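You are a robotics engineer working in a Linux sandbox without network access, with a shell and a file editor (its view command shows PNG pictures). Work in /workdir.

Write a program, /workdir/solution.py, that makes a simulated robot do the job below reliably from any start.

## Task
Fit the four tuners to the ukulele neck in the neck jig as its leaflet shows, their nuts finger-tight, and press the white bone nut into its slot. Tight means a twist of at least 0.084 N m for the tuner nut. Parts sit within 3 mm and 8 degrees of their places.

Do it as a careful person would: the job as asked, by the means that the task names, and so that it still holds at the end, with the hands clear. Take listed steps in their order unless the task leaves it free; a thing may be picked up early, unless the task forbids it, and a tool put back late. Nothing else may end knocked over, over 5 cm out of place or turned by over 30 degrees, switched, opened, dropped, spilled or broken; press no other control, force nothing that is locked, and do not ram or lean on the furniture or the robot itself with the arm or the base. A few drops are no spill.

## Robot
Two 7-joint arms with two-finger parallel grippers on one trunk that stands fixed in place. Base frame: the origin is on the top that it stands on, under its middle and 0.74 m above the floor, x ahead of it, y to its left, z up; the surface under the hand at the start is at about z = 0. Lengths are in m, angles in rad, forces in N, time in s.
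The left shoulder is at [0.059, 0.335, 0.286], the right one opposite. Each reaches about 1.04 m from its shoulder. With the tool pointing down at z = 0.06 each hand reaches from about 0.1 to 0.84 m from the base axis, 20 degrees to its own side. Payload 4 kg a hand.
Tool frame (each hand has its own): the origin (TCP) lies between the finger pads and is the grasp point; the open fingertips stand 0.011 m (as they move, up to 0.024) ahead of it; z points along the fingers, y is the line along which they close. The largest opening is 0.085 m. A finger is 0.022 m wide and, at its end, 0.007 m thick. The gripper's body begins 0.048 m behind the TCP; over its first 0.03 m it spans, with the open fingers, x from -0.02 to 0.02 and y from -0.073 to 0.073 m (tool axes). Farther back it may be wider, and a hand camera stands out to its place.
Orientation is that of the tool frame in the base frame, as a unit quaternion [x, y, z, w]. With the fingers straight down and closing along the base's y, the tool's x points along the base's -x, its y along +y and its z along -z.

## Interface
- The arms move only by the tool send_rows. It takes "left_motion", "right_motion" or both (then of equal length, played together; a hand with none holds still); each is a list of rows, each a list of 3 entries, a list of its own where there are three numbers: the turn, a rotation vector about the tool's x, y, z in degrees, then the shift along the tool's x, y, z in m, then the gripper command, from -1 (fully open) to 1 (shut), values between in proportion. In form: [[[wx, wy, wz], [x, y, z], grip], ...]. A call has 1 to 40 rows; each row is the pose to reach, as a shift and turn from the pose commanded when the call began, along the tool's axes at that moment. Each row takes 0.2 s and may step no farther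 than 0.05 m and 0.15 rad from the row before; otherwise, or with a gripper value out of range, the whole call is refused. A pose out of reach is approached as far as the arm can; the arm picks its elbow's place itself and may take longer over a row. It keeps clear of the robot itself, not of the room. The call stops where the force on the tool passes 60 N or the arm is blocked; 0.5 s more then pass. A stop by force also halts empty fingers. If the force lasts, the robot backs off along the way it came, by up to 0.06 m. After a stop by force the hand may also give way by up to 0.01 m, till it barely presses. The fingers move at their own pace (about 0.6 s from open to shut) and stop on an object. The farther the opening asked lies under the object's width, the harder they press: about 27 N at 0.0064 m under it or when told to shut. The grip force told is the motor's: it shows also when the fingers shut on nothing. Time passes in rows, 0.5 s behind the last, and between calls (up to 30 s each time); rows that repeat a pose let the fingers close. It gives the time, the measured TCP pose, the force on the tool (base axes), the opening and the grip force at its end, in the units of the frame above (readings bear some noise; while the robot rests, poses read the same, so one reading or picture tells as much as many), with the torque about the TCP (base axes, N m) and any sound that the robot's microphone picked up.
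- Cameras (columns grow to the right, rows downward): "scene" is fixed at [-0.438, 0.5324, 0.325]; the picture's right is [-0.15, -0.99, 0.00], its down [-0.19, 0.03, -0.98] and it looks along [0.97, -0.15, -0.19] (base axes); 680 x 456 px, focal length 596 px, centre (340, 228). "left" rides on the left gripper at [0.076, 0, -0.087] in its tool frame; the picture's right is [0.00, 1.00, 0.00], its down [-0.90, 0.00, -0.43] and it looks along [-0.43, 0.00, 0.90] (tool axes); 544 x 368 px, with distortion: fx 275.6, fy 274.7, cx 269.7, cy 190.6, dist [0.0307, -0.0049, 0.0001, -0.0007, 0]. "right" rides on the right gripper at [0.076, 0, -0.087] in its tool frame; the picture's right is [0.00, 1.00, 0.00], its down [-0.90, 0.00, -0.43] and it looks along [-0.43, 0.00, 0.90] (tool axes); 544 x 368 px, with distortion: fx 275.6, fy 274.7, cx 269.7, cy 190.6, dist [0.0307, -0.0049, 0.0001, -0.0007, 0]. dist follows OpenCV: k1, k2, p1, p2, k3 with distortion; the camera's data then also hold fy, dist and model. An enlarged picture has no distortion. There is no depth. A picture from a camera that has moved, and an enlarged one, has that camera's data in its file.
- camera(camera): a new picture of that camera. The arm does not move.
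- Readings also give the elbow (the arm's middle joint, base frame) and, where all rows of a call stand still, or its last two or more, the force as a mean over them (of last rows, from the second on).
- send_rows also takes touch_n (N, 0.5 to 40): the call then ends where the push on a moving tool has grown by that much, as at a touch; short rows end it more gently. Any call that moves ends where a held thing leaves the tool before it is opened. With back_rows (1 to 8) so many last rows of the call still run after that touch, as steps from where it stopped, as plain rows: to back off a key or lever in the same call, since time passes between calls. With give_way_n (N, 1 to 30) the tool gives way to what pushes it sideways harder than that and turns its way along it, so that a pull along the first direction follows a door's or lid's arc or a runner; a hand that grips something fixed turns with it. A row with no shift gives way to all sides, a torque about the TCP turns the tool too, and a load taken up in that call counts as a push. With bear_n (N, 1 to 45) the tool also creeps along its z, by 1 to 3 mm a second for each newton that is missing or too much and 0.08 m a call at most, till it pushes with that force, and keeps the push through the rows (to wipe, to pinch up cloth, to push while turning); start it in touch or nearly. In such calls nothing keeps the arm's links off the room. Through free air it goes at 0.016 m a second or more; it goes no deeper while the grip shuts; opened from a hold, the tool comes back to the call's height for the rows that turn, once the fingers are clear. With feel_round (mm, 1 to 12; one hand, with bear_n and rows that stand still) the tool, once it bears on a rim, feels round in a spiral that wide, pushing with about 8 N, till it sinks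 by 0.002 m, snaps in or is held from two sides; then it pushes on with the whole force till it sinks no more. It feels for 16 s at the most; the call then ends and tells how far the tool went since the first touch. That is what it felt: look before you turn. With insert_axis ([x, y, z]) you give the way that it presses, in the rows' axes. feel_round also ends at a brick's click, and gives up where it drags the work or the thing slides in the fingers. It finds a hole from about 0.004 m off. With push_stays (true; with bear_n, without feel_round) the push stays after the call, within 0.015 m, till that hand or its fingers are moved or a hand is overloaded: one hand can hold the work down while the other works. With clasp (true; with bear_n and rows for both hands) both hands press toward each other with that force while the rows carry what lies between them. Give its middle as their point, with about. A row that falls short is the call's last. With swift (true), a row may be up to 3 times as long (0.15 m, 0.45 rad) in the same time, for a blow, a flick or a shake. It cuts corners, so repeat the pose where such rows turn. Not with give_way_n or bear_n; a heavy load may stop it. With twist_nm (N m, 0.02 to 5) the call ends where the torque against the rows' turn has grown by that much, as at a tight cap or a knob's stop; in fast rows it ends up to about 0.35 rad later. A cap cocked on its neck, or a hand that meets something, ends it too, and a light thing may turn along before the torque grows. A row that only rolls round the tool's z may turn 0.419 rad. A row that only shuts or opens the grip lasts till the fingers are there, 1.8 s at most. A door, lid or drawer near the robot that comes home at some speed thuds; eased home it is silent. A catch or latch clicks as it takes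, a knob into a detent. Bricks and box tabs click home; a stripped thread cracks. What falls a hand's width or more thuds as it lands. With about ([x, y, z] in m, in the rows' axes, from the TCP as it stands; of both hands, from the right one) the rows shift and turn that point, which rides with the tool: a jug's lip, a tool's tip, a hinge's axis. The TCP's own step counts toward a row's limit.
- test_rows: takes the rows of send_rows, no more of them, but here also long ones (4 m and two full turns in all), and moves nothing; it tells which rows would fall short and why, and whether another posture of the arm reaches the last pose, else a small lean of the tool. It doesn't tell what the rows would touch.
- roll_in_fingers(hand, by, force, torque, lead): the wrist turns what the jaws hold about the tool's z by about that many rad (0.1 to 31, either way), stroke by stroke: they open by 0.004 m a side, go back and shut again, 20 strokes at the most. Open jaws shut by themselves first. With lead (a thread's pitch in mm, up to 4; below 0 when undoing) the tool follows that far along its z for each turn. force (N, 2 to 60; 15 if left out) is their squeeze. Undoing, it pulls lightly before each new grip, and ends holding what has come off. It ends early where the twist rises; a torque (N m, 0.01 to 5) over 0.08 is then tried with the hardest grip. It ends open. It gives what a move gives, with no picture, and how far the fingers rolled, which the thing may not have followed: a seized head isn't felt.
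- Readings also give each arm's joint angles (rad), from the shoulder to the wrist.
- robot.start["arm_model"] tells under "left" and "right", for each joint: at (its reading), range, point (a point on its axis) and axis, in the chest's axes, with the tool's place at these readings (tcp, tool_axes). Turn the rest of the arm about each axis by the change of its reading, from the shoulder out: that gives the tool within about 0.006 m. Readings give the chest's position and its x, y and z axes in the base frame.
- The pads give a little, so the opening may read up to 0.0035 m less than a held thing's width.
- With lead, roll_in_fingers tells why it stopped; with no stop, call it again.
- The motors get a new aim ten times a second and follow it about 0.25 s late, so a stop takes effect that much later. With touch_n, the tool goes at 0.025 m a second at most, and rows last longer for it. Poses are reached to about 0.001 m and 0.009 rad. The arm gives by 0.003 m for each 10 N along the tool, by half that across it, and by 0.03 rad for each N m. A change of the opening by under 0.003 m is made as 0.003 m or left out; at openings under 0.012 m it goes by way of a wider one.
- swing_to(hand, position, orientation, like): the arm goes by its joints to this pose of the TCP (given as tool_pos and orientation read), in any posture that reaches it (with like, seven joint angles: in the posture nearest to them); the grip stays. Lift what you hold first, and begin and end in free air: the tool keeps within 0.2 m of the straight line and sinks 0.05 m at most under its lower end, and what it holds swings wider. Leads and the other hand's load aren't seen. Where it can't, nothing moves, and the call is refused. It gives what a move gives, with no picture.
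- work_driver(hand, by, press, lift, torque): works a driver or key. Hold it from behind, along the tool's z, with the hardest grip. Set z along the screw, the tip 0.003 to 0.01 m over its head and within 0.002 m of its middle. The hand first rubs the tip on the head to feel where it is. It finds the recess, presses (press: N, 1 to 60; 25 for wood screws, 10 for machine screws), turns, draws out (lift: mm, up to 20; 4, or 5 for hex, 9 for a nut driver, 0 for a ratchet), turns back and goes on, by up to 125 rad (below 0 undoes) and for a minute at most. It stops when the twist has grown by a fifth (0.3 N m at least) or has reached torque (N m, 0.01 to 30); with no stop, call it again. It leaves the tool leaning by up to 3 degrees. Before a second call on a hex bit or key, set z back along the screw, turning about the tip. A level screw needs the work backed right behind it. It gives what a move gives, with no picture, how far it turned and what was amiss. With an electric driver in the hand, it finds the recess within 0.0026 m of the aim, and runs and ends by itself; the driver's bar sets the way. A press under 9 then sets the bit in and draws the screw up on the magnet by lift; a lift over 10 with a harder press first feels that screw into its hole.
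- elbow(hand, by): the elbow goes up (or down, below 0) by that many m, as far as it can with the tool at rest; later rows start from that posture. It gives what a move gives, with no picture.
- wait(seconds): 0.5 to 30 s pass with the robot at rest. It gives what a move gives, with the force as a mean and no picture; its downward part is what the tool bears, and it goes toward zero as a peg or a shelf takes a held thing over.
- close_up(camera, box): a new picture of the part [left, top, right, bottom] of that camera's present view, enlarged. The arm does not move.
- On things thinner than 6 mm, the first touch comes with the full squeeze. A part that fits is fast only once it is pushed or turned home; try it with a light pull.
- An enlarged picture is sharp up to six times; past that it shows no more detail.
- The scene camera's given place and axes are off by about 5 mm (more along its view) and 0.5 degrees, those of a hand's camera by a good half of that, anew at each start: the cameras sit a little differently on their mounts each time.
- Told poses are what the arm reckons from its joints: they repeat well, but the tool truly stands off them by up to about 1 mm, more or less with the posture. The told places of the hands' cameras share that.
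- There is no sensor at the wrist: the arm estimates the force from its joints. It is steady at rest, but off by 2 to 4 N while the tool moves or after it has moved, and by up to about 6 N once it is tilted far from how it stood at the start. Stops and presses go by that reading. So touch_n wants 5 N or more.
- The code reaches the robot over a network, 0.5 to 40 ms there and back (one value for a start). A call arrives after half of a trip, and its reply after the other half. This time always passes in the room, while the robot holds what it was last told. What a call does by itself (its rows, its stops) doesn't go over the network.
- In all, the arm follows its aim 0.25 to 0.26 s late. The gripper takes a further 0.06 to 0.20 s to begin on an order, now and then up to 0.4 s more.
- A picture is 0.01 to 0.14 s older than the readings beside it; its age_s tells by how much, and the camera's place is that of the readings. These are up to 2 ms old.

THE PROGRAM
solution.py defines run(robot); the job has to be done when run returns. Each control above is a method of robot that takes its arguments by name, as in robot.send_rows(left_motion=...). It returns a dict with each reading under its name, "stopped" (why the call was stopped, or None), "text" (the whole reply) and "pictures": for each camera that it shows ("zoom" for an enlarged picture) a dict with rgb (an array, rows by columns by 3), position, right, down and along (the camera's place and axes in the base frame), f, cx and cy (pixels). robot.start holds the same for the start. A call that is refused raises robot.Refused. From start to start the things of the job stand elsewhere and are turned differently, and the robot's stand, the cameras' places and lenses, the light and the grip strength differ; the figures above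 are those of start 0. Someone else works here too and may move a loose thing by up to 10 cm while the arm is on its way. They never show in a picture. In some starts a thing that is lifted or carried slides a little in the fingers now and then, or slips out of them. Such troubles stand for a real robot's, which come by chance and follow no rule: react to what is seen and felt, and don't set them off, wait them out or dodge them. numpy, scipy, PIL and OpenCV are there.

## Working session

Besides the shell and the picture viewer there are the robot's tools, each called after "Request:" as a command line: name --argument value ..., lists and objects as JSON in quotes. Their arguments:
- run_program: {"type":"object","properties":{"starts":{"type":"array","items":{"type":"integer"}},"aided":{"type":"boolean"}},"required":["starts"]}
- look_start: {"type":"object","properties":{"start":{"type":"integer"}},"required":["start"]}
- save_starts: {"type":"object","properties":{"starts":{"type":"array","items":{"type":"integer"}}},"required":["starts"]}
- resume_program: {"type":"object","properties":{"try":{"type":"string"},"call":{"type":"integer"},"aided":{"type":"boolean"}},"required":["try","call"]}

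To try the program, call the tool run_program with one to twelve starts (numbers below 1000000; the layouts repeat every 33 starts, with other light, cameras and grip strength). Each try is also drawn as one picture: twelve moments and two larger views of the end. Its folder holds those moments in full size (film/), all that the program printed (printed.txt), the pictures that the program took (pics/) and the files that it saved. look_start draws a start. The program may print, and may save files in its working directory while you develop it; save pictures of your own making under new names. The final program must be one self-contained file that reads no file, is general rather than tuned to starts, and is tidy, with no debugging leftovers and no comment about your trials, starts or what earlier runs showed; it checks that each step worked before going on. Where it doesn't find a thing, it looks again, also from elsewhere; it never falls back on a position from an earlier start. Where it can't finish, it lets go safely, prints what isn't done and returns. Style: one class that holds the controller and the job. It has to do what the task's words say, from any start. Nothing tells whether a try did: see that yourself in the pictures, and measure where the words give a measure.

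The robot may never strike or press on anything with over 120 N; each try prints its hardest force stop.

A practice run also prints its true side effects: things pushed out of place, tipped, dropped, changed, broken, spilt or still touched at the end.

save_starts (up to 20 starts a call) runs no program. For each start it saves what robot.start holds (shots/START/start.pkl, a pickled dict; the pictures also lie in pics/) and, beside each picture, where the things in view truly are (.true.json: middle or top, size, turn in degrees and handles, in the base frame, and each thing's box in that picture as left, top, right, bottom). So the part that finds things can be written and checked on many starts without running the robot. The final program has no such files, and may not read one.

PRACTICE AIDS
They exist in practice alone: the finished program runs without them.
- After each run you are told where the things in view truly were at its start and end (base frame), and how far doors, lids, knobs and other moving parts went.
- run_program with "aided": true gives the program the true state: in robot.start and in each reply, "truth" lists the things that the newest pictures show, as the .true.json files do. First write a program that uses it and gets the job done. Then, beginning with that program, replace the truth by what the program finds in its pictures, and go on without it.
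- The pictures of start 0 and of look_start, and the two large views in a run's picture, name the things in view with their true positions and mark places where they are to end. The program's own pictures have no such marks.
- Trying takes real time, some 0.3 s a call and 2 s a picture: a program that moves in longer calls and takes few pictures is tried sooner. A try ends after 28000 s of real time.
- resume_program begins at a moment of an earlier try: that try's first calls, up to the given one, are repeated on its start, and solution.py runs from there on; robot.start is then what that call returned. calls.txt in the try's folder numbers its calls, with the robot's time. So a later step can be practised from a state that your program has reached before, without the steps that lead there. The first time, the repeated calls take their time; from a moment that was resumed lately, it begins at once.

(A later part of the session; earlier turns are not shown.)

```bash
cd /workdir; cat dev/src/d_job.py
```

```text
    # ------------------------------------------------------------ putting things in

    def seat(self, name, place, hand=None):
        """The pose that a part is let down to, as this hand reckons it."""
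        jig = self.jig_for.get(hand, self.jig)
        turned = np.copysign(np.pi / 2, place[1]) if name == "tuner" else 0.0
        return np.r_[spot(jig, *place, FITTINGS[name].z), jig[3] + turned]

    def facing(self, held, seat):
        """The best yaw of the hand for a round part at a post; None for the other parts."""
        if held.part.period > 2:
            return None
        points, ways = self.obstacles(seat[:3]), []
        for turned in np.radians(np.arange(-135, 136, 15)):
            yaw = bearing(self.shoulder[held.hand] - seat[:3]) + turned
            strokes = (0, 0.8, 1.6, 2.4) if held.name == "nut" else (0,)
            poses = [self.tool_for(held, seat, yaw - stroke) for stroke in strokes]
            tips = poses[0][0] + poses[0][1][:, 2] * fingertip(0.016)
            cost = crowding(points[points[:, 2] > 0.04], tips, poses[0][1], 0.016)
            ways.append(SimpleNamespace(hand=held.hand, poses=poses, yaw=yaw,
                                        cost=cost + abs(turned) * (held.name == "nut")))
        way = self.easiest(ways)
        if way is None:
            raise RuntimeError("a post is out of reach")
        return way.yaw

    def sight(self, view, held, place):
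        """The seat of a part, corrected by where a picture shows the mark of its place."""
        how, seat = FITTINGS[held.name], self.seat(held.name, place, held.hand)
        jig = self.jig_for[held.hand]
        on_post = held.part.period < 2
        guess = np.r_[spot(jig, *np.multiply(place, on_post), how.mark_z), jig[3]]
        mark, share = max((fit_pose([view], mark, guess, [0.001, 0.001, 1e-4, 0.004], how.material, (16, 8, 4, 2))
                           for mark in how.marks), key=lambda found: found[1])
        log("mark", round(share, 2), (mark - guess) * 1000)
        if share < 0.4 or gap(mark, guess) > 0.003:
            return seat
        return np.r_[mark[:3] + turn(UP * (mark[3] - guess[3])) @ (seat[:3] - guess[:3]), seat[3] + mark[3] - guess[3]]

    def insert(self, held, place):
        """Bring a part over its place, measure both and let it down; true if it went in."""
        hand, how, seat = held.hand, FITTINGS[held.name], self.seat(held.name, place, held.hand)
        yaw = self.facing(held, seat)
        if not self.carry(held, *self.tool_for(held, seat, yaw)):
            return False
        for _ in range(2):
            position, axes = self.tool_for(held, seat, yaw)
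            # A camera that leans over a round part sees the post only if the part stands off it.
            aside = -how.hover * axes[:, 2] * [1, 1, 0] * (yaw is not None and axes[2, 0] > 0)
            self.move(hand, position + how.hover * UP + aside, axes, step=0.02)
            if not self.holds(held):
                return False
            view = self.look(hand, spot(seat, how.field[0] / MM, 0, how.field[1] / MM) + aside / 2, how.field[2])
            self.measure_held(view, held)
            position, axes = self.tool_for(held, self.sight(view, held, place), yaw)
            self.move(hand, position + how.entry * UP, axes, step=0.01)
            if not self.holds(held):
                return False
            position[2] += max(0, seat[2] - lowest(position + fingertip(self.width(hand)) * axes[:, 2], axes))
            self.move(hand, position - 0.003 * UP, step=0.002, touch_n=5 if held.name == "neck" else TOUCH)
            log("short", held.name, (self.pose(hand)[0] - position) * 1000)
            if self.pose(hand)[0][2] > position[2] + how.slack and held.name != "neck" and self.holds(held):
                self.play(hand, [self.aim[hand]] * 4, bear_n=8, feel_round=3)
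                log("felt", (self.pose(hand)[0] - position) * 1000)
            if self.pose(hand)[0][2] <= position[2] + how.slack or not self.holds(held):
                return self.holds(held)
            self.move(hand, self.aim[hand][0] + 0.004 * UP)
            self.aim[hand] = self.pose(hand)
            self.rise(hand, position[2] + how.hover, step=0.01)
        return False

    def press(self, hand, place, z, force, opening=0.0):
        """Press the fingertips down on a point of the jig; gives by how much they stay above it."""
        jig = self.jig_for[hand]
        position = spot(jig, *place, z) + fingertip(opening) * UP
        way = self.easiest([SimpleNamespace(hand=hand, cost=0, poses=[(position, tool_down(jig[3] + turned))])
                            for turned in np.radians([0, 90, 180, 270])])
        if way is None or not self.travel(hand, above(position) + 0.005 * UP, way.poses[0][1]):
            raise RuntimeError("the work is out of reach")
        self.fingers(hand, opening)
        self.move(hand, position - 0.002 * UP, step=0.004, touch_n=TOUCH)
        self.play(hand, [self.aim[hand]] * 10, bear_n=force)
        height = self.pose(hand)[0][2] - position[2]
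        log("pressed", height * 1000, self.snapped)
        self.rise(hand)
        self.aim[hand] = self.pose(hand)
        return height

    def shows(self, hand, name, place):
        """Whether a picture from the hand above shows a part in its place."""
        seat, part = self.seat(name, place, hand), KINDS[name]
        view = self.look(hand, seat[:3] + 0.015 * UP, 0.09 if name == "neck" else 0.045)
        yaws = self.yaws(part, 6) if name == "nut" else [seat[3]]
        score, pose = max((search(view, FITTINGS[name].rim, weights, seat, 0.008, yaws, 0.0004)[0]
                           for weights in part.material.reshape(3, -1).T), key=lambda found: found[0])
        log("shows", round(score, 2), round(gap(pose, seat) * 1000, 1))
        return score > 0.5 and gap(pose, seat) < 0.0028

    def fell_in(self, held, place):
        """Whether a part that slipped out of the fingers above its place has dropped into it."""
        hand, seat = held.hand, self.seat(held.name, place, held.hand)
        if self.holds(held) or gap(self.pose(hand)[0] + self.pose(hand)[1] @ held.offset, seat) > 0.01:
            return False
        self.release(held)
        self.rise(hand)
        return self.shows(hand, held.name, place)

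    def screw_down(self, held, place):
        """Turn the held nut till the twist is reached twice in a row; true if it is then down."""
        hand, axes = held.hand, self.aim[held.hand][1]
        lowest = spot(self.jig_for[hand], *place, WASHER_TOP + 1.3) + fingertip(KINDS["nut"].width) * UP
        if tilt_of(axes) > 0.03 or not self.holds(held):
            self.release(held)
            self.move(hand, lowest + THREAD * MM * UP, upright(axes), step=0.003)
        turned, stops = 0.0, 0
        while stops < 2 and turned < 60:
            by = 2.0 if stops else 7.0
            if turned:
                position = self.aim[hand][0] if gap(self.aim[hand][0], lowest) < 0.003 else lowest
                self.move(hand, np.r_[position[:2], lowest[2] + (by - 2) / (2 * np.pi) * PITCH * MM])
            self.order(hand, "roll_in_fingers", self.aim[hand],
                       {"hand": hand, "by": by, "force": 20, "torque": TWIST, "lead": PITCH})
            self.spread(hand, KINDS["nut"].width + 0.008)
            self.aim[hand] = self.pose(hand)
            rolled = self.now["fingers rolled"]
            turned += max(rolled, 0.5)
            stops = stops + 1 if "torque asked" in (self.now["stopped"] or "") and (not stops or rolled < 0.3) else 0
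            log("rolled", turned, stops, (self.pose(hand)[0] - lowest) * 1000)
        return stops == 2 and turned / (2 * np.pi) * PITCH > THREAD - 1.5

    def secure(self, held, place):
        """Let go of a part that is in, finish it as its kind needs, and check that it sits."""
        hand = held.hand
        if held.name == "nut":
            tight = self.screw_down(held, place)
            self.rise(hand)
            return tight
        self.release(held)
        self.rise(hand)
        if held.name == "tuner":
            return self.shows(hand, held.name, place)
        if held.name == "neck":
            return any(self.press(hand, place, HEAD_TOP, force) < 0.0015 for force in (10, 20))
        if held.name == "washer":
            if self.shows(hand, held.name, place):
                return True
            self.press(hand, place, WASHER_TOP, 8, 0.0105)
            return self.shows(hand, held.name, place)
        for force in (22, 35):
            self.press(hand, place, BONE_TOP, force)
            if self.snapped:
                return True
        return False

    # ------------------------------------------------------------ the job

    def todo(self):
        done = [(thing.name, thing.place) for thing in self.fitted]
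        return [step for step in STEPS if step not in done]

    def install(self, name, place):
        """Fetch a part and fit it; one that is lost or does not go in is left for another try."""
        held = self.fetch(name, self.seat(name, place))
        hand, self.snapped = held.hand, False
        if self.insert(held, place) or self.fell_in(held, place):
            position, axes = self.pose(hand)
            if self.secure(held, place):
                self.fitted.append(SimpleNamespace(name=name, place=place, part=held.part, pose=self.seat(name, place),
                                                   seen_from=(hand, above(position), axes)))
                return
            if name == "nut":
                raise RuntimeError("a nut would not go down its thread")
            self.travel(hand, above(position), axes)
            self.grasp(changed(held, origin=(position, axes), wiggles=[]))
        self.put_back(held)

    def check_tuners(self):
        """Take the tuners that no longer sit in their pockets for loose ones again."""
        self.shaken = False
        for tuner in list(self.fitted):
            hand = tuner.seen_from[0]
            if self.travel(*tuner.seen_from) and not self.shows(hand, tuner.name, tuner.place):
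                log("EV unseated", tuner.place)
                self.fitted = [thing for thing in self.fitted if thing is not tuner]
                self.dropped.add("tuner")
                self.look_round(hand, tuner.pose[:3])

    def work(self):
        self.find_jig()
        for hand in reversed(HANDS):
            if gap(self.shoulder[hand], self.jig) < 0.68:
                self.calibrate(hand)
        for _ in range(3):
            self.look_further()
        self.finish()

    def finish(self):
        for _ in range(2 * len(STEPS)):
            if self.shaken:
                self.check_tuners()
            if self.todo():
                self.install(*self.todo()[0])

    def withdraw(self):
        """Set down what is still held and take the hands away from the work."""
        if self.holds(self.held):
            self.put_back(self.held)
        if self.active is not None:
            self.rise(self.active)
            self.fingers(self.active, 0.07)
            self.park(self.active)

    def run(self):
        for stage in (self.work, self.withdraw):
            try:
                stage()
            except (RuntimeError, self.robot.Refused) as trouble:
                print(f"Stopped: {trouble}.")
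        left = [name for name, _ in self.todo()]
        print("Not done: " + ", ".join(left) + "." if left else "The tuners and the bone nut are fitted.")


def run(robot):
    UkuleleFitter(robot).run()
```

```bash
cd /workdir; cat dev/src/c_fetch.py
```

```text
    def is_loose(self, name, pose, slack=0.002):
        """Whether a part seen at this pose can be a loose one of this kit that lies on something."""
        x, y = self.on_jig(pose[:3])[:2]
        if not (-0.47 < x < 0.4 and -0.32 < y < 0.42):
            return False
        if name == "neck":
            return True
        if any(thing.name == name and gap(thing.pose, pose) < 0.009 for thing in self.fitted):
            return False
        if name == "washer" and name not in self.dropped:
            return not self.is_on_jig(pose)
        return any(abs(max(self.levels(pose, margin)) - pose[2]) < slack for margin in (-0.003, 0.003))

    def in_sight(self, view, point):
        """Whether no face lies between the camera and a point."""
        return not any(top[0, 2] > point[2] + 0.009 and encloses(top, unproject(view, project(view, point), top[0, 2]))
                       for top in self.surfaces())

    def note(self, part, pose, score):
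        """Remember a loose thing, unless two close looks have not found it there."""
        apart = {"neck": 0.3, "tuner": 0.02}.get(part.name, 0.014)
        twins, doubts = ([t for t in things if t.name == part.name
                          and gap(t.pose, pose) < apart * (1 if t.part is part or apart < 0.02 else 1.8)]
                         for things in (self.known, self.dismissed))
        if len(doubts) > 1 or not self.is_loose(part.name, pose):
            return
        if not twins:
            self.known.append(SimpleNamespace(name=part.name, part=part, pose=pose, score=score,
                                              misses=[miss for t in doubts for miss in t.misses]))
        elif score >= twins[0].score - 0.05 * (part is twins[0].part):
            twins[0].part, twins[0].pose, twins[0].score = part, pose, score

    def forget(self, *things):
        self.known = [thing for thing in self.known if not any(thing is gone for gone in things)]

    def dismiss(self, *things):
        self.forget(*things)
        self.dismissed += things

    def forms(self, name):
        """The ways that a part may lie."""
        return [KINDS[name], FALLEN[name]] if name in self.dropped and name in FALLEN else [KINDS[name]]

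    def yaws(self, part, step):
        """The ways that a loose part may be turned; the neck lies about along the jig."""
        if part.name == "neck":
            return self.jig[3] + np.radians(np.arange(-90, 91, step))
        return np.arange(0, part.period - 0.01, np.radians(step))

    def note_all(self, view, centre, radius):
        """Remember every loose part that a picture shows round centre."""
        if radius > 0.1 and not any(thing.name == "neck" for thing in self.fitted):
            score, pose = search(view, HEAD, ORANGE, centre * [1, 1, 0], radius, self.yaws(KINDS["neck"], 6), 0.0025)[0]
            if score > KINDS["neck"].score:
                self.note(KINDS["neck"], pose, score)
        for name in {name for name, _ in self.todo()} - {"neck"}:
            levels = self.levels(centre, radius) if name in self.dropped else [0.012 * (name == "washer")]
            for part, z in itertools.product(self.forms(name), np.unique(np.round(levels, 3))):
                for score, pose in sightings(view, part, np.r_[centre[:2], z], radius, self.yaws(part, 12)):
                    if score > part.score and self.in_sight(view, pose[:3]):
                        self.note(part, pose, score)

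    def look_further(self):
        """Look over the next strip of the table."""
        x, y, side = LOOKOUTS[self.lookouts % len(LOOKOUTS)]
        self.lookouts += 1
        ways = []
        for hand, turned, lean in itertools.product(self.jig_for, (0, 1), (0, 0.15, -0.15, 0.3)):
            axes = tool_down(self.jig[3] + np.pi * (side + turned), lean)
            eye = spot(self.jig, x, y, 0) - 0.39 * axes @ turn([0, -0.14, 0])[:, 2]
            ways.append(SimpleNamespace(hand=hand, poses=[(eye - axes @ self.mount[hand][0], axes)],
                                        cost=6 * abs(lean) + 2 * turned * (y != 0)))
        way = self.easiest(ways)
        if way and self.travel(way.hand, *way.poses[0]):
            for left in (0, 0.47):
                view = self.snap(way.hand, left, 0, left + 0.53, 0.53)
                self.note_all(view, unproject(view, np.array(view.size) / 2, 0), 0.24)

    def look_round(self, hand, point):
        """Look from higher up for what lies round a point near the hand."""
        self.spread(hand, 0.085)
        self.rise(hand, 0.17)
        self.note_all(self.snap(hand, 0, 0, 1, 1), point, 0.15)

    def candidates(self, name):
        """The known things of a kind, after looking further if some are missing; those on the jig go first."""
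        needed = sum(step[0] == name for step in self.todo())
        for looks in range(2 * len(LOOKOUTS) + 1):
            things = [thing for thing in self.known if thing.name == name]
            if len(things) >= needed or things and self.lookouts >= len(LOOKOUTS):
                return [thing for thing in things if self.is_on_jig(thing.pose)] or things
            if looks == len(LOOKOUTS):
                self.dropped.add(name)
                self.dismissed = []
            self.look_further()
        raise RuntimeError(f"no {name} was found")

    def pinpoint(self, hand, thing):
        """Measure a thing from the hand above it; false if it isn't there."""
        for washer in [t for t in self.known if t.name == "washer" and gap(t.pose, thing.pose) < 0.07][:1]:
            if self.rack is None:
                self.find_rack(self.look(hand, washer.pose[:3], 0.13), washer.pose)
        if thing.name == "washer":
            return self.pinpoint_washer(hand, thing)
        if thing.name == "neck":
            return self.pinpoint_neck(hand, thing)
        view = self.look(hand, spot(thing.pose, 0, 0, 8), 0.055)
        self.note_all(view, thing.pose[:3], 0.045)
        found = [(*search(view, part.outline, PALE, thing.pose, 0.01 if part is thing.part else 0.016,
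                          self.yaws(part, 4), 0.0006)[0], part) for part in self.forms(thing.name)]
        log("forms", [round(f[0], 2) for f in found])
        score, pose, part = max(found, key=lambda f: f[0] - f[2].score)
        if score < part.score:
            return False
        pose = fit_pose([view], part.outline, pose, [0.001, 0.001, 1e-6, 0.05], PALE, (4, 3, 2))[0]
        if thing.name == "bone nut" and thing.name in self.dropped:
            part, pose = bone_lies(view, part, pose)
        thing.part, thing.pose = part, pose
        return True

    def pinpoint_neck(self, hand, thing):
        view = self.look(hand, spot(thing.pose, 30, 0, 8), 0.11)
        score, pose = search(view, HEAD_NEAR, ORANGE, thing.pose, 0.025, self.yaws(thing.part, 4), 0.0012)[0]
        if score < thing.part.score:
            return False
        thing.pose = fit_pose([view], HEAD_NEAR, pose, [0.001, 0.001, 1e-6, 0.05], ORANGE, (4, 3, 2))[0]
        return True

    def pinpoint_washer(self, hand, thing):
        """A washer may lie at any height or lean, so it takes two pictures, one from straight above."""
        (position, axes), near = self.aim[hand], thing.pose[:3]
        views = [self.look(hand, near, 0.04)]
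        rim = placed(WASHER_RIM, thing.pose)[::6, :3]

        def drawback(shift):
            view = changed(views[0], tcp=position + shift, f=FOCUS, centre=FRAME / 2, size=FRAME)
            mounted(view, self.mount[hand])
            hidden = np.mean([not (visible(view, point) and self.in_sight(view, point)) for point in rim])
            return (self.strain(hand, position + shift, axes) + 10 * hidden
                    + 100 * min(gap(view.eye, near), max(0.03, gap(views[0].eye, near))))

        self.move(hand, position + min((0.08 * heading(a) for a in np.radians(np.arange(0, 360, 15))), key=drawback))
        views.append(self.look(hand, near, 0.04))
        self.move(hand, position)
        spots = [pose for view in views for _, pose in washers(view, near, 0.024)
                 if self.is_loose("washer", pose, 0.016)]
        if not spots:
            return False
        pose, share = find_washer(views, min(spots, key=lambda s: gap(s, near)))
        log("washer", round(share, 2), pose)
        pose[4:] *= tilt_of(attitude(pose)) > LEANING
        foot = pose[2] - 0.008 * np.sin(tilt_of(attitude(pose)))
        floor = min(self.levels(pose, 0.009), key=lambda z: abs(z - foot))
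        pose[:3] = unproject(views[0], project(views[0], pose[:3]), pose[2] + floor - foot)
        if share < thing.part.score or not self.is_loose("washer", pose, 0.016):
            return False
        thing.pose = pose
        return True

    def find_rack(self, view, near):
        score, pose = search(view, RACK, PINE, near[:3] * [1, 1, 0], 0.09, np.radians(np.arange(0, 180, 2)), 0.001)[0]
        if score > 0.6:
            self.rack = fit_pose([view], RACK, pose, [0.002, 0.002, 1e-6, 0.03], PINE)[0]

    def surfaces(self):
        """The outlines of the level faces that a part may lie on."""
        bodies = [(JIG_TOPS, self.jig)] + [(RACK_TOPS, self.rack)] * (self.rack is not None)
        bodies += [(NECK_TOPS, thing.pose) for thing in self.known + self.fitted if thing.name == "neck"]
        return [placed(top, pose) for tops, pose in bodies for top in tops]

    def levels(self, point, margin=0.0):
        """The heights of the faces that reach to within margin of a point."""
        return [0.0] + [top[0, 2] for top in self.surfaces() if encloses(top, point, margin)]

    # ------------------------------------------------------------ taking things

    def obstacles(self, point, but=None):
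        """Points on top of all that lies round a point."""
        outlines = self.surfaces()
        grid = point[:2] + MM * np.mgrid[-35:36:5, -35:36:5].reshape(2, -1).T
        outlines += [np.array([[*p, *top[0, 2:]]]) for top in outlines if encloses(top, point, 0.04)
                     for p in grid if encloses(top, p)]
        for other in self.known + self.fitted:
            if other is not but and other.name != "neck":
                outlines.append(placed(other.part.outline, other.pose))
                if other.part is KINDS["tuner"] and gap(other.pose, point) > 0.01:
                    outlines.append(placed(POST_TOP[::3], other.pose))
        points = np.vstack(outlines)[:, :3]
        return points[gap(points.T, point) < 0.35]

    def holds_on(self, thing, part):
        """Where the fingertips can take a part: their place, the tool's axes, its cant, and a cost."""
        if part.name == "washer":
            yield from self.holds_on_washer(thing)
            return
        for turned, (lean, cant) in itertools.product(part.turns, LEANS):
            raised = PAD * abs(lean) + (part.width / 2 + 0.007) * abs(cant)
            yield (spot(thing.pose, *part.hold / MM) + raised * UP, tool_down(thing.pose[3] + turned, lean),
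                   cant, 40 * abs(lean) + 90 * abs(cant))

    def holds_on_washer(self, thing):
        """The pads take a washer by its rim; one that lies flat on a face only by their corners."""
        middle, normal = spot(thing.pose, 0, 0, 1), attitude(thing.pose)[:, 2]
        tilt = tilt_of(attitude(thing.pose))
        floor = thing.pose[2] - 0.008 * np.sin(tilt)
        for yaw in bearing(-normal) + np.radians([0, 8, -8]) if tilt else KINDS["washer"].turns:
            sides = [max(self.levels(middle + side * heading(yaw + np.pi / 2))) for side in (-0.009, 0.009)]
            if not tilt and max(sides) > floor - 0.004:
                # They catch only at some places on the rim, so the hand is turned on after each miss.
                off = abs(wrap(yaw - len(thing.misses) * np.pi / 10, np.pi / 4))
                for lean, cost in ((-0.35, 4), (0.35, 8)):
                    axes = tool_down(yaw, lean)
                    yield middle + 0.0007 * axes[:, 2] - np.sign(lean) * 0.0105 * axes[:, 0], axes, 0, cost + 40 * off
                continue
            for lean, slide in itertools.product((0, 0.15, 0.3, 0.45) if tilt else (0, -0.2, 0.2),
                                                 np.array([0, 2, -2, 4, -4, 6, -6, 8, -8]) * MM):
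                axes = tool_down(yaw, lean)
                tips = middle + (0.0025 if tilt else 0.004) * axes[:, 2] + slide * axes[:, 0]
                if lowest(tips, axes) > (floor if tilt else max(sides)):
                    yield tips, axes, 0, 24 * lean ** 2 + 8 * (tilt - lean) ** 2 + 200 * abs(slide)

    def grasps(self, thing, seat):
        """The ways to take a thing and then to bring it to its seat."""
        cost = 0 if thing.part.ready else 60 - 50 * thing.score
        yield from self.grasps_as(thing, thing.part, seat, cost)
        for part in ASIDE:
            if part.form is thing.part:
                yield from self.grasps_as(thing, part, seat, 25 - 7 * len(thing.misses))
        if thing.name in self.dropped - {"tuner", "neck"}:
            yield from self.rakes(thing, cost + 18 - 2 * len(thing.misses))

    def rakes(self, thing, extra):
        """The ways to draw a low part along under the shut fingertips, to where there is more room."""
        top = placed(thing.part.outline, thing.pose)[:, :3]
        crest = top[top[:, 2] > top[:, 2].max() - 0.001]
        middle, points = crest.mean(0), self.obstacles(thing.pose[:3], thing)

        def room(shift, floor):
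            higher = points[points[:, 2] > floor + 0.001]
            return gap((top[::4] + shift).T[..., None], higher.T).min(initial=0.025)

        # A washer that leans gains by any drag, for that lays it flat.
        now, drags = room(0 * UP, thing.pose[2]) * (len(crest) == len(top)), []
        for angle, length in itertools.product(np.radians(np.arange(0, 360, 45)), (0.012, 0.024, 0.04)):
            drag = length * heading(self.jig[3] + angle)
            narrowest = min(room(t * drag, thing.pose[2]) for t in np.linspace(0.004 / length, 1, 12))
            gain = room(drag, max(self.levels(middle + drag, -0.002))) - now
            if gain > 0.003 and narrowest > min(now, 0.002):
                drags.append((100 * length - 400 * gain, drag))
        for (cost, drag), turned in itertools.product(sorted(drags, key=lambda d: d[0])[:3], range(8)):
            axes = tool_down(self.jig[3] + turned * np.pi / 4)
            for x, y in itertools.product((0, 0.006, -0.006, 0.012, -0.012), (0, 0.007, -0.007)):
                tips = middle + axes @ [x, y, 0]
                covered = np.mean(np.all(np.abs((crest - tips) @ axes) < [PAD, 0.007, 1], 1))
                cramped = max(crowding(points, tips + t * drag, axes, 0) for t in (0, 0.5, 1))
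                start = tips + fingertip(0) * UP
                for hand in self.jig_for if covered > 0.1 and cramped < 2 * BLOCKED else ():
                    yield SimpleNamespace(hand=hand, thing=thing, held=None, drag=drag,
                                          poses=[(above(start), axes), (start, axes)],
                                          cost=extra + 14 + cost - 6 * covered + cramped / 2 + missed(thing, axes))

    def rake(self, way):
        hand, start, thing = way.hand, way.poses[1][0], way.thing
        self.spread(hand, 0)
        self.move(hand, above(start) - 0.005 * UP, way.poses[1][1])
        self.fingers(hand, 0)
        self.move(hand, start - 0.003 * UP, step=0.004, touch_n=TOUCH)
        if self.pose(hand)[0][2] < start[2] + 0.005:
            self.play(hand, [self.aim[hand]] * 4, bear_n=5)
            self.move(hand, self.pose(hand)[0] + way.drag - 0.001 * UP, step=0.004, touch_n=2 * TOUCH)
            place = thing.pose[:3] + self.pose(hand)[0] - start
            thing.pose = np.r_[place[:2], max(self.levels(place, -0.002)), thing.pose[3]]
        log("EV rake", way.thing.name, self.on_jig(start) * 1000, way.drag @ attitude(self.jig) * 1000, (self.pose(hand)[0] - start) * 1000)
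        thing.misses.append(way.poses[1][1])
        self.rise(hand)

    def grasps_as(self, thing, part, seat, extra):
        pose = thing.pose
        points = self.obstacles(spot(pose, *part.hold / MM), thing)
        for tips, axes, cant, cost in self.holds_on(thing, part):
            cramped = crowding(points, tips, axes, part.width)
            if cramped > BLOCKED:
                continue
            by_corners = part.name == "washer" and abs((tips - pose[:3]) @ axes[:, 0]) > 0.0095
            wiggles = [t for t in turn(np.outer([-WIGGLE, WIGGLE], UP)) if by_corners
                       and crowding(points, pose[:3] + t @ (tips - pose[:3]), t @ axes, part.width) < 8]
            cost += extra + cramped + missed(thing, axes) + 3 * (2 * by_corners - len(wiggles))
            # The pads square the part up, so that it can be tilted only about their closing line.
            square = turn(axes[:, 1] * (np.r_[pose[4:], 0, 0][:2] @ axes[:2, 1])) @ turn(pose[3] * UP)
            canted = axes @ turn([cant, 0, 0])
            for hand in self.jig_for:
                held = SimpleNamespace(name=thing.name, part=part, hand=hand, thing=thing, axes=axes.T @ square,
                                       offset=(pose[:3] - tips) @ axes + UP * fingertip(part.width),
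                                       origin=(tips - canted[:, 2] * fingertip(part.width), canted),
                                       by_corners=by_corners, wiggles=wiggles)
                yaw = bearing(seat[:3] - self.shoulder[hand]) + np.pi if part.period < 2 else None
                poses = [held.origin] + [self.tool_for(held, seat, yaw)] * part.ready
                yield SimpleNamespace(hand=hand, thing=thing, held=held, cost=cost,
                                      poses=[(above(p), a) for p, a in poses] + poses)

    def tool_for(self, held, seat, yaw=None):
        """The tool's pose that puts the held part at seat; a round part lets the hand face any yaw."""
        axes = attitude(seat) @ held.axes.T
        if yaw is not None:
            axes = turn(UP * (yaw - bearing(-axes[:, 0]))) @ axes
        return seat[:3] - axes @ held.offset, axes

    def holds(self, held):
        return held is not None and self.grip[held.hand] == 1 and abs(self.width(held.hand) - held.part.width) < 0.003

    def approach(self, name, seat):
        """Go above the part that is easiest to take and measure it; gives the way to take it, if it is there."""
        things = self.candidates(name)
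        for looks in range(3):
            way = self.easiest([way for thing in things for way in self.grasps(thing, seat)])
            if way is None:
                if name in self.dropped:
                    self.dismiss(*things)
                self.dropped.add(name)
                return None
            (position, axes), (tcp, tool), things = way.poses[0], self.aim[way.hand], [way.thing]
            if looks and gap(tcp, position) < 0.025 and np.linalg.norm(turn_of(tool @ axes.T)) < 0.3:
                break
            self.fingers(way.hand, 0.07)
            arrived = self.travel(way.hand, position, axes)
            if not arrived or looks < 2 and not (self.pinpoint(way.hand, way.thing) or looks):
                way.thing.misses.append(axes)
                if arrived:
                    self.dismiss(way.thing)
                    self.look_round(way.hand, way.thing.pose[:3])
                return None
        return way

    def fetch(self, name, seat):
        """Pick up a part that can go to seat; gives how it is held."""
        self.dismissed = []
        for _ in range(30):
            way = self.approach(name, seat)
            if way is None:
                continue
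            held, thing = way.held, way.thing
            if held is None:
                self.rake(way)
            elif self.grasp(held):
                self.forget(thing)
                self.dismissed = []
                self.vacated += [thing.pose[:3]] * int(thing.pose[2] < 0.003 and name != "neck")
                in_the_way = name == "tuner" and any(t.name == name and self.is_on_jig(t.pose) for t in self.known)
                if held.part.ready and not in_the_way:
                    return held
                self.set_right(held)
            else:
                thing.misses.append(held.origin[1])
                self.dropped.add(name)
                self.shaken |= name == "tuner" and self.is_on_jig(thing.pose)
                if len(thing.misses) > (16 if thing.part.ready else 5):
                    self.dismiss(thing)
        raise RuntimeError(f"no {name} could be picked up")

    def release(self, held):
        self.fingers(held.hand, held.part.width + (0.015 if held.name == "neck" else 0.008))
        self.aim[held.hand] = self.pose(held.hand)

    def pinch(self, held):
        """Shut the fingers on a part; true if it is between them."""
        hand = held.hand
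        if held.name == "washer":
            # A hard squeeze shoots a washer away unless it is held squarely, so a light one comes first.
            for width in (0.019, 0.0135 if held.by_corners else 0.013):
                self.fingers(hand, width)
            position, axes = self.aim[hand]
            for wiggle in held.wiggles:
                self.move(hand, position, wiggle @ axes)
            self.move(hand, held.origin[0] + 0.004 * UP)
            if self.width(hand) < 0.0139:
                return False
        self.fingers(hand, 0)
        return self.holds(held)

    def grasp(self, held):
        """Go down on a part, shut the fingers and lift it; true if it came along."""
        hand, (position, axes) = held.hand, held.origin
        self.spread(hand, held.part.width + (0.016 if held.name == "neck" else 0.009))
        self.move(hand, above(position) - 0.005 * UP, axes)
        self.move(hand, position - 0.0025 * UP * held.by_corners, step=0.004, touch_n=TOUCH)
        if self.pose(hand)[0][2] < position[2] + 0.002:
            off = (position - self.pose(hand)[0]) * [1, 1, not held.by_corners]
            held.offset = held.offset + off @ axes * [1, 0, 1]
            if self.pinch(held):
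                self.held = held
                self.rise(hand, step=0.015)
                if self.holds(held):
                    return True
            self.release(held)
        self.rise(hand)
        return False

    def carry(self, held, position, axes):
        """Take a part to above this pose; the long neck goes straight and keeps its direction."""
        hand = held.hand
        if held.name != "neck":
            return self.travel(hand, above(position), axes) and self.holds(held)
        self.rise(hand, CARRY + 0.008)
        return self.move(hand, above(position) + 0.008 * UP, axes, step=0.02) and self.holds(held)

    def set_down(self, held, position, axes):
        """Let go of a part with the tool at this pose; false if it is lost or the hand did not get there."""
        hand, steep = held.hand, tilt_of(axes) > STEEP
        if not (self.holds(held) and self.carry(held, position, upright(axes) if steep else axes)):
            return False
        self.move(hand, above(position), axes)
        if self.is_at(hand, above(position), axes):
            self.move(hand, position - 0.0005 * UP, step=0.004, touch_n=2 * TOUCH)
        arrived = self.holds(held) and self.pose(hand)[0][2] < position[2] + 0.004
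        if arrived:
            self.release(held)
        self.rise(hand)
        if steep:
            self.move(hand, self.aim[hand][0], upright(axes))
        return arrived

    def put_back(self, held):
        """Return a part to where it was taken from, or else find out where it has got to."""
        hand = held.hand
        if self.set_down(held, *held.origin):
            held.thing.misses.append(held.origin[1])
            self.known.append(held.thing)
            return
        below = self.pose(hand)[0] * [1, 1, 0]
        if self.holds(held):
            self.move(hand, below, step=0.004, touch_n=TOUCH)
        self.release(held)
        self.dropped.add(held.name)
        self.shaken |= held.name in ("tuner", "neck")
        self.look_round(hand, below)

    def stands(self, held):
        """The ways to set a part down at or near a place that was cleared, stood up if it has fallen."""
        for cleared, shift in itertools.product(self.vacated, [0 * UP] + [heading(a) for a in range(6)]):
            place = cleared * [1, 1, 0] + 0.025 * shift
            points = self.obstacles(place)
            cost = (10 * gap(place, held.origin[0]) + shift @ shift + 1000 * max(0, 0.045 - gap(points.T, place).min())
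                    + 100 * max(0, 0.2 - min(gap(place, p) for p in (self.chest, *self.shoulder.values()))))
            for yaw in np.radians(np.arange(0, 360, 30)):
                postures = ([tool_down(yaw, -share * RIGHTING) for share in (0, 0.5, 1)] if held.part.fallen
                            else [turn(yaw * UP) @ held.origin[1]])
                axes = postures[-1]
                ahead, position = fingertip(held.part.width) * axes[:, 2], place - axes @ held.offset
                position[2] = max(position[2], -lowest(ahead, axes))
                yield SimpleNamespace(hand=held.hand, place=place, yaw=yaw, wrist=position - WRIST * axes[:, 2],
                                      poses=[(above(position), a) for a in postures] + [(position, axes)],
                                      cost=cost + 3 * crowding(points, position + ahead, axes, 0.04))

    def set_right(self, held):
        """Set a part that can't be fitted as it is held down in a free place, to take it anew."""
        self.dropped.add(held.name)
        ways = list(self.stands(held))
        for _ in range(4):
            way = self.easiest(ways)
            log("EV right", held.name, held.part.fallen, way and (way.place, round(way.cost)))
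            if way is None or not self.holds(held):
                break
            if self.set_down(held, *way.poses[-1]):
                self.note(KINDS[held.name], np.r_[way.place, way.yaw], 0)
                return
            ways = [other for other in ways if gap(other.wrist, way.wrist) > 0.1]
        self.put_back(held)

    def measure_held(self, view, held):
        """Correct how the part sits in the fingers by a picture of it."""
        part = held.part
        grip = held.offset + held.axes @ part.hold

        def pose(values):
            return grip + values[:3] + turn(values[3:]) @ (held.offset - grip), turn(values[3:]) @ held.axes

        def shape(values, v):
            offset, axes = pose(values)
            return as_seen(part, v.tcp + v.tool @ offset, v.tool @ axes, v)

        fits = [fit([view], shape, [slide * MM, 0, 0, 0, 0, 0], part.play, part.material, (16, 8, 4, 2))
                for slide in (0, 2.5, -2.5, 5, -5)]
        values, share = max(fits, key=lambda found: found[1] - 30 * abs(found[0][0]))
        held.offset, held.axes = pose(values)
        log("held", held.name, round(share, 2), values * 1000)
```

```bash
cd /workdir; ls runs/034_start45 | head -20; grep -n "" runs/034_start45/log.txt | awk -F: '1' | grep -E "#(19[5-9]|20[0-9]|21[0-2]) " | cut -c1-220 | head -60
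```

```text
calls.txt
film
film.png
log.txt
pics
printed.txt
solution.py
state0034.pkl
state0065.pkl
state0081.pkl
state0099.pkl
state0153.pkl
state0169.pkl
state0185.pkl
state0222.pkl
state0350.pkl
v0006_find_jig.pkl
v0011_calibrate.pkl
v0013_calibrate.pkl
v0015_calibrate.pkl
302:#195 t493.4 send_ l n1  p[0.2709, 0.1349, 0.0864] F[1.9, 0.6, -1.3] T w0.0367 f33 q[0.67, 0.37, -0.09, 2.32, 0.08, 0.46, 0.74] 
304:#196 picture v0196_insert
307:#197 t494.9 send_ l n4  p[0.2709, 0.135, 0.0866] F[2.1, 0.3, 0.3] T w0.0440 f0 q[0.67, 0.37, -0.09, 2.32, 0.08, 0.46, 0.75] 
308:#198 t495.7 send_ l n1  p[0.2709, 0.1349, 0.0866] F[2.1, 0.3, 0.3] T w0.0440 f0 q[0.67, 0.37, -0.09, 2.32, 0.08, 0.46, 0.75] 
309:#199 t496.8 send_ l n1  p[0.2708, 0.135, 0.0866] F[2.1, 0.2, 0.3] T w0.0000 f26 q[0.67, 0.37, -0.09, 2.32, 0.08, 0.46, 0.74] 
311:#200 t497.5 send_ l n1  p[0.271, 0.1351, 0.0848] F[2.3, 0.5, 0.2] T w0.0000 f26 q[0.66, 0.37, -0.09, 2.33, 0.07, 0.43, 0.76] 
312:#201 t498.8 send_ l n1  p[0.2712, 0.1349, 0.0849] F[2.3, 0.5, 0.2] T w0.0517 f0 q[0.66, 0.37, -0.1, 2.33, 0.07, 0.43, 0.76] 
313:#202 t499.5 send_ l n1  p[0.271, 0.135, 0.0922] F[1.8, -0.1, -1.1] T w0.0517 f0 q[0.65, 0.35, -0.1, 2.32, 0.06, 0.46, 0.76] 
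315:#203 picture v0203_shows
318:#204 t500.4 send_ l n1  p[0.2709, 0.135, 0.0919] F[1.8, -0.1, -1.2] T w0.0517 f0 q[0.65, 0.35, -0.1, 2.32, 0.06, 0.46, 0.76] 
319:#205 t501.5 send_ l n3  p[0.2713, 0.135, 0.1704] F[1.5, 0.6, -0.5] T w0.0852 f0 q[0.61, 0.15, -0.14, 2.2, 0.02, 0.78, 0.8] 
321:#206 picture v0206_look_round
323:#207 t507.4 swing l n0  p[0.2903, 0.0161, 0.0918] F[-0.1, 1.1, 0.2] T w0.0852 f0 q[0.93, 0.5, -0.01, 2.01, 0.01, 0.62, 2.17] 
325:#208 picture v0208_shows
328:#209 t508.6 send_ l n3  p[0.2902, 0.0162, 0.1702] F[0.1, 0.8, -1.9] T w0.0852 f0 q[0.91, 0.35, -0.03, 1.92, 0.02, 0.86, 2.17] 
330:#210 picture v0210_look_round
332:#211 t517.7 swing l n0  p[0.2504, 0.016, 0.0913] F[2.3, 0.5, -1.2] T w0.0852 f0 q[1.02, 0.47, -0.0, 2.07, 0.0, 0.6, 2.12] 
334:#212 picture v0212_shows
```

```bash
cd /workdir; cat dev/m12.py; cat dev/devwrap.py | head -80
```

```text
# drop parts on purpose along their real paths; the normal job recovers
def run(robot):
    d = make(robot); rng = np.random.default_rng(int(abs(robot.start['pictures']['left']['position'][0]) * 1e6) + SEED + int(robot.start['pictures']['scene']['rgb'].sum()) % 100000)
    Dev.screw_down = lambda s, held, place: (s.release(held), True)[1]
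    S = SimpleNamespace(mode=None, left=dict(BUDGET), t=0)
    def let_go(held, drift=np.zeros(3)):
        h = held.hand; p, a = d.aim[h]
        log('EV drop', held.name, S.mode, *np.round(d.on_jig(p) * 1000).astype(int))
        d.spread(h, held.part.width + 0.008); d.play(h, [(p + k * drift, a) for k in (1, 2, 3, 4)]); d.play(h, [d.aim[h]])
        if S.mode != 'hover' or held.name == 'neck': d.fingers(h, 0)
        S.mode = None; S.left[held.name] -= 1
    grasp, carry, measure = Dev.grasp, Dev.carry, Dev.measure_held
    def grasp2(s, held):
        ok = grasp(s, held); S.mode = None
        if ok and S.left.get(held.name, 0) > 0 and rng.random() < (1 if held.name == 'neck' else CHANCE):
            S.mode = rng.choice(['lift', 'path', 'hover'], p=[0.2, 0, 0.8] if held.name == 'neck' else [0.25, 0.6, 0.15])
            if S.mode == 'lift':
                s.rise(held.hand); s.move(held.hand, np.r_[s.aim[held.hand][0][:2], rng.uniform(held.origin[0][2] + 0.02, CARRY)])
                let_go(held); s.release(held); s.rise(held.hand); return False
        return ok
    def carry2(s, held, position, axes):
        if S.mode == 'path':
            p, a = s.aim[held.hand]; t = min(1, rng.uniform(0.1, 1.15)); way = above(position) - above(p)
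            step = way / np.linalg.norm(way) * rng.uniform(0.003, 0.015) * (t < 1)
            if s.travel(held.hand, above(p) + t * way - 2 * step, a if t < 0.5 else axes):
                let_go(held, step); return False
        return carry(s, held, position, axes)
    def measure2(s, view, held):
        measure(s, view, held)
        if S.mode == 'hover': let_go(held)
    Dev.grasp, Dev.carry, Dev.measure_held = grasp2, carry2, measure2
    def finish(s):
        for _ in range(40):
            if s.shaken: s.check_tuners()
            if len(s.fitted) < UPTO: s.install(*s.todo()[0])
    Dev.finish = finish
    try: d.run()
    except Exception: log(traceback.format_exc()); raise
SEED = 1; CHANCE = 0.6; UPTO = 5
BUDGET = {'tuner': 6, 'neck': 1}


# ======================= development wrapper (never in the final file)
import pickle, time, base64, traceback, json
np.set_printoptions(suppress=True, linewidth=200, precision=4)
LOG = open('log.txt', 'w')
def log(*a):
    print(*a, file=LOG); LOG.flush()
class Spy:
    def __init__(s, robot):
        s._r = robot; s.start = robot.start; s.Refused = robot.Refused; s.n = CALL0
    def __getattr__(s, name):
        f = getattr(s._r, name)
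        def g(**k):
            s.n += 1
            try: o = f(**k)
            except Exception as e:
                log('#%d %s REFUSED %s' % (s.n, name, e)); raise
            if 'truth' in o and name in ('close_up', 'camera'): s.truth = o['truth']
            if name == 'close_up': return o
            h = k.get('hand') or ('left' if 'left_motion' in k else 'right')
            if name == 'wait': h = getattr(s, 'h', 'left')
            s.h = h
            extra = {a: b for a, b in k.items() if a not in ('hand', 'left_motion', 'right_motion', 'position', 'orientation', 'like')}
            if h + '_tool_pos' in o:
                known = ('time', 'left_', 'right_', 'chest', 'truth')
                rest = ' / '.join(l for l in o['text'].split('\n') if l.strip() and not l.startswith(known) and 'joints allow' not in l)
                log('#%d t%.1f %s %s n%d %s p%s F%s T%s w%.4f f%.0f q%s %s' % (s.n, o['time'], name[:5], h[0], len(k.get(h + '_motion', [])), extra or '', o[h + '_tool_pos'], o[h + '_contact_force'], o[h + '_wrist_torque'] if extra else '', o[h + '_width'], o[h + '_finger_force'], np.round(o[h + '_joint angles'], 2).tolist(), rest[:400]))
            else: log('#%d %s %s' % (s.n, name, o['text'][:600]))
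            return o
        return g
class Dev(UkuleleFitter):
    def snap(s, hand, *box):
        v = UkuleleFitter.snap(s, hand, *box)
        names = [f.name for f in traceback.extract_stack() if f.name not in ('snap', 'look', '<lambda>', '<listcomp>')]
        name = 'v%04d_%s' % (s.robot.n, names[-1])
        d = dict(v.__dict__); d['rgb'] = cv2.imencode('.png', v.rgb.astype(np.uint8)[:, :, ::-1])[1]; d['hand'] = hand
        d['truth'] = self_truth = s.robot.__dict__.get('truth')
        for t in self_truth or []:
            c = np.array(t.get('centre', t.get('middle', [9, 9, 9])))
            if gap(c, v.tcp) < (0.06 if 'neck' in t['name'] else 0.022): log('   truth', {k: b for k, b in t.items() if k not in ('box', 'size', 'handles', 'boxes')}, 'rel tcp', (c - v.tcp) @ v.tool * 1000)
        pickle.dump(d, open(name + '.pkl', 'wb')); log('#%d picture %s' % (s.robot.n, name))
        return v
    def pinpoint(s, hand, thing):
        before = thing.pose.copy(); ok = UkuleleFitter.pinpoint(s, hand, thing); log('pinpoint', thing.name, ok, before, thing.pose, '' if thing.part.ready else thing.part.fallen); return ok
    def look_further(s):
        UkuleleFitter.look_further(s); log('known', s.brief())
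    def brief(s):
        return ' '.join('%s%s:%.2f(%.3f,%.3f,%.0f)' % (t.name[:2], '' if t.part.ready else t.part.fallen, t.score, *t.pose[:2], t.pose[2] * 1000) for t in s.known)
    def grasp(s, held):
        log('grasp', held.hand, held.name, held.origin[0], 'z axis', held.origin[1][:, 2], 'offset', held.offset * 1000); ok = UkuleleFitter.grasp(s, held); log('grasped', ok); return ok
    def install(s, name, place):
        s.save('before %s %s' % (name, place)); UkuleleFitter.install(s, name, place)
    def put_back(s, held):
        log('PUT BACK', held.name); UkuleleFitter.put_back(s, held)
    def look_round(s, hand, point):
        UkuleleFitter.look_round(s, hand, point); log('LOOKED ROUND', s.brief())
    def withdraw(s):
        s.save('end'); UkuleleFitter.withdraw(s)
    def save(s, tag):
        d = {k: v for k, v in s.__dict__.items() if k not in ('robot', 'work')}
        d['now'] = {k: v for k, v in d['now'].items() if k not in ('pictures', 'truth')}
        pickle.dump(d, open('state%04d.pkl' % s.robot.n, 'wb')); log('== state', s.robot.n, tag)
def make(robot):
    spy = Spy(robot)
    if STATE:
        d = Dev.__new__(Dev); d.held = None; d.snapped = False; d.__dict__.update(pickle.loads(base64.b64decode(STATE))); d.robot = spy
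        for k, b in dict(dismissed=[], dropped=set(), vacated=[], shaken=False).items(): d.__dict__.setdefault(k, b)
        d.held = None
        for t in d.known + d.fitted:
            p = t.__dict__.get('part')
            t.part = KINDS[t.name] if p is None or p.ready else [q for q in [*FALLEN.values(), UPSIDE_DOWN] if q.outline.shape == p.outline.shape and np.allclose(q.outline, p.outline)][0]
        for t, (n, p) in zip(d.fitted, STEPS): t.__dict__.setdefault('place', p)
        return d
    return Dev(spy)
```

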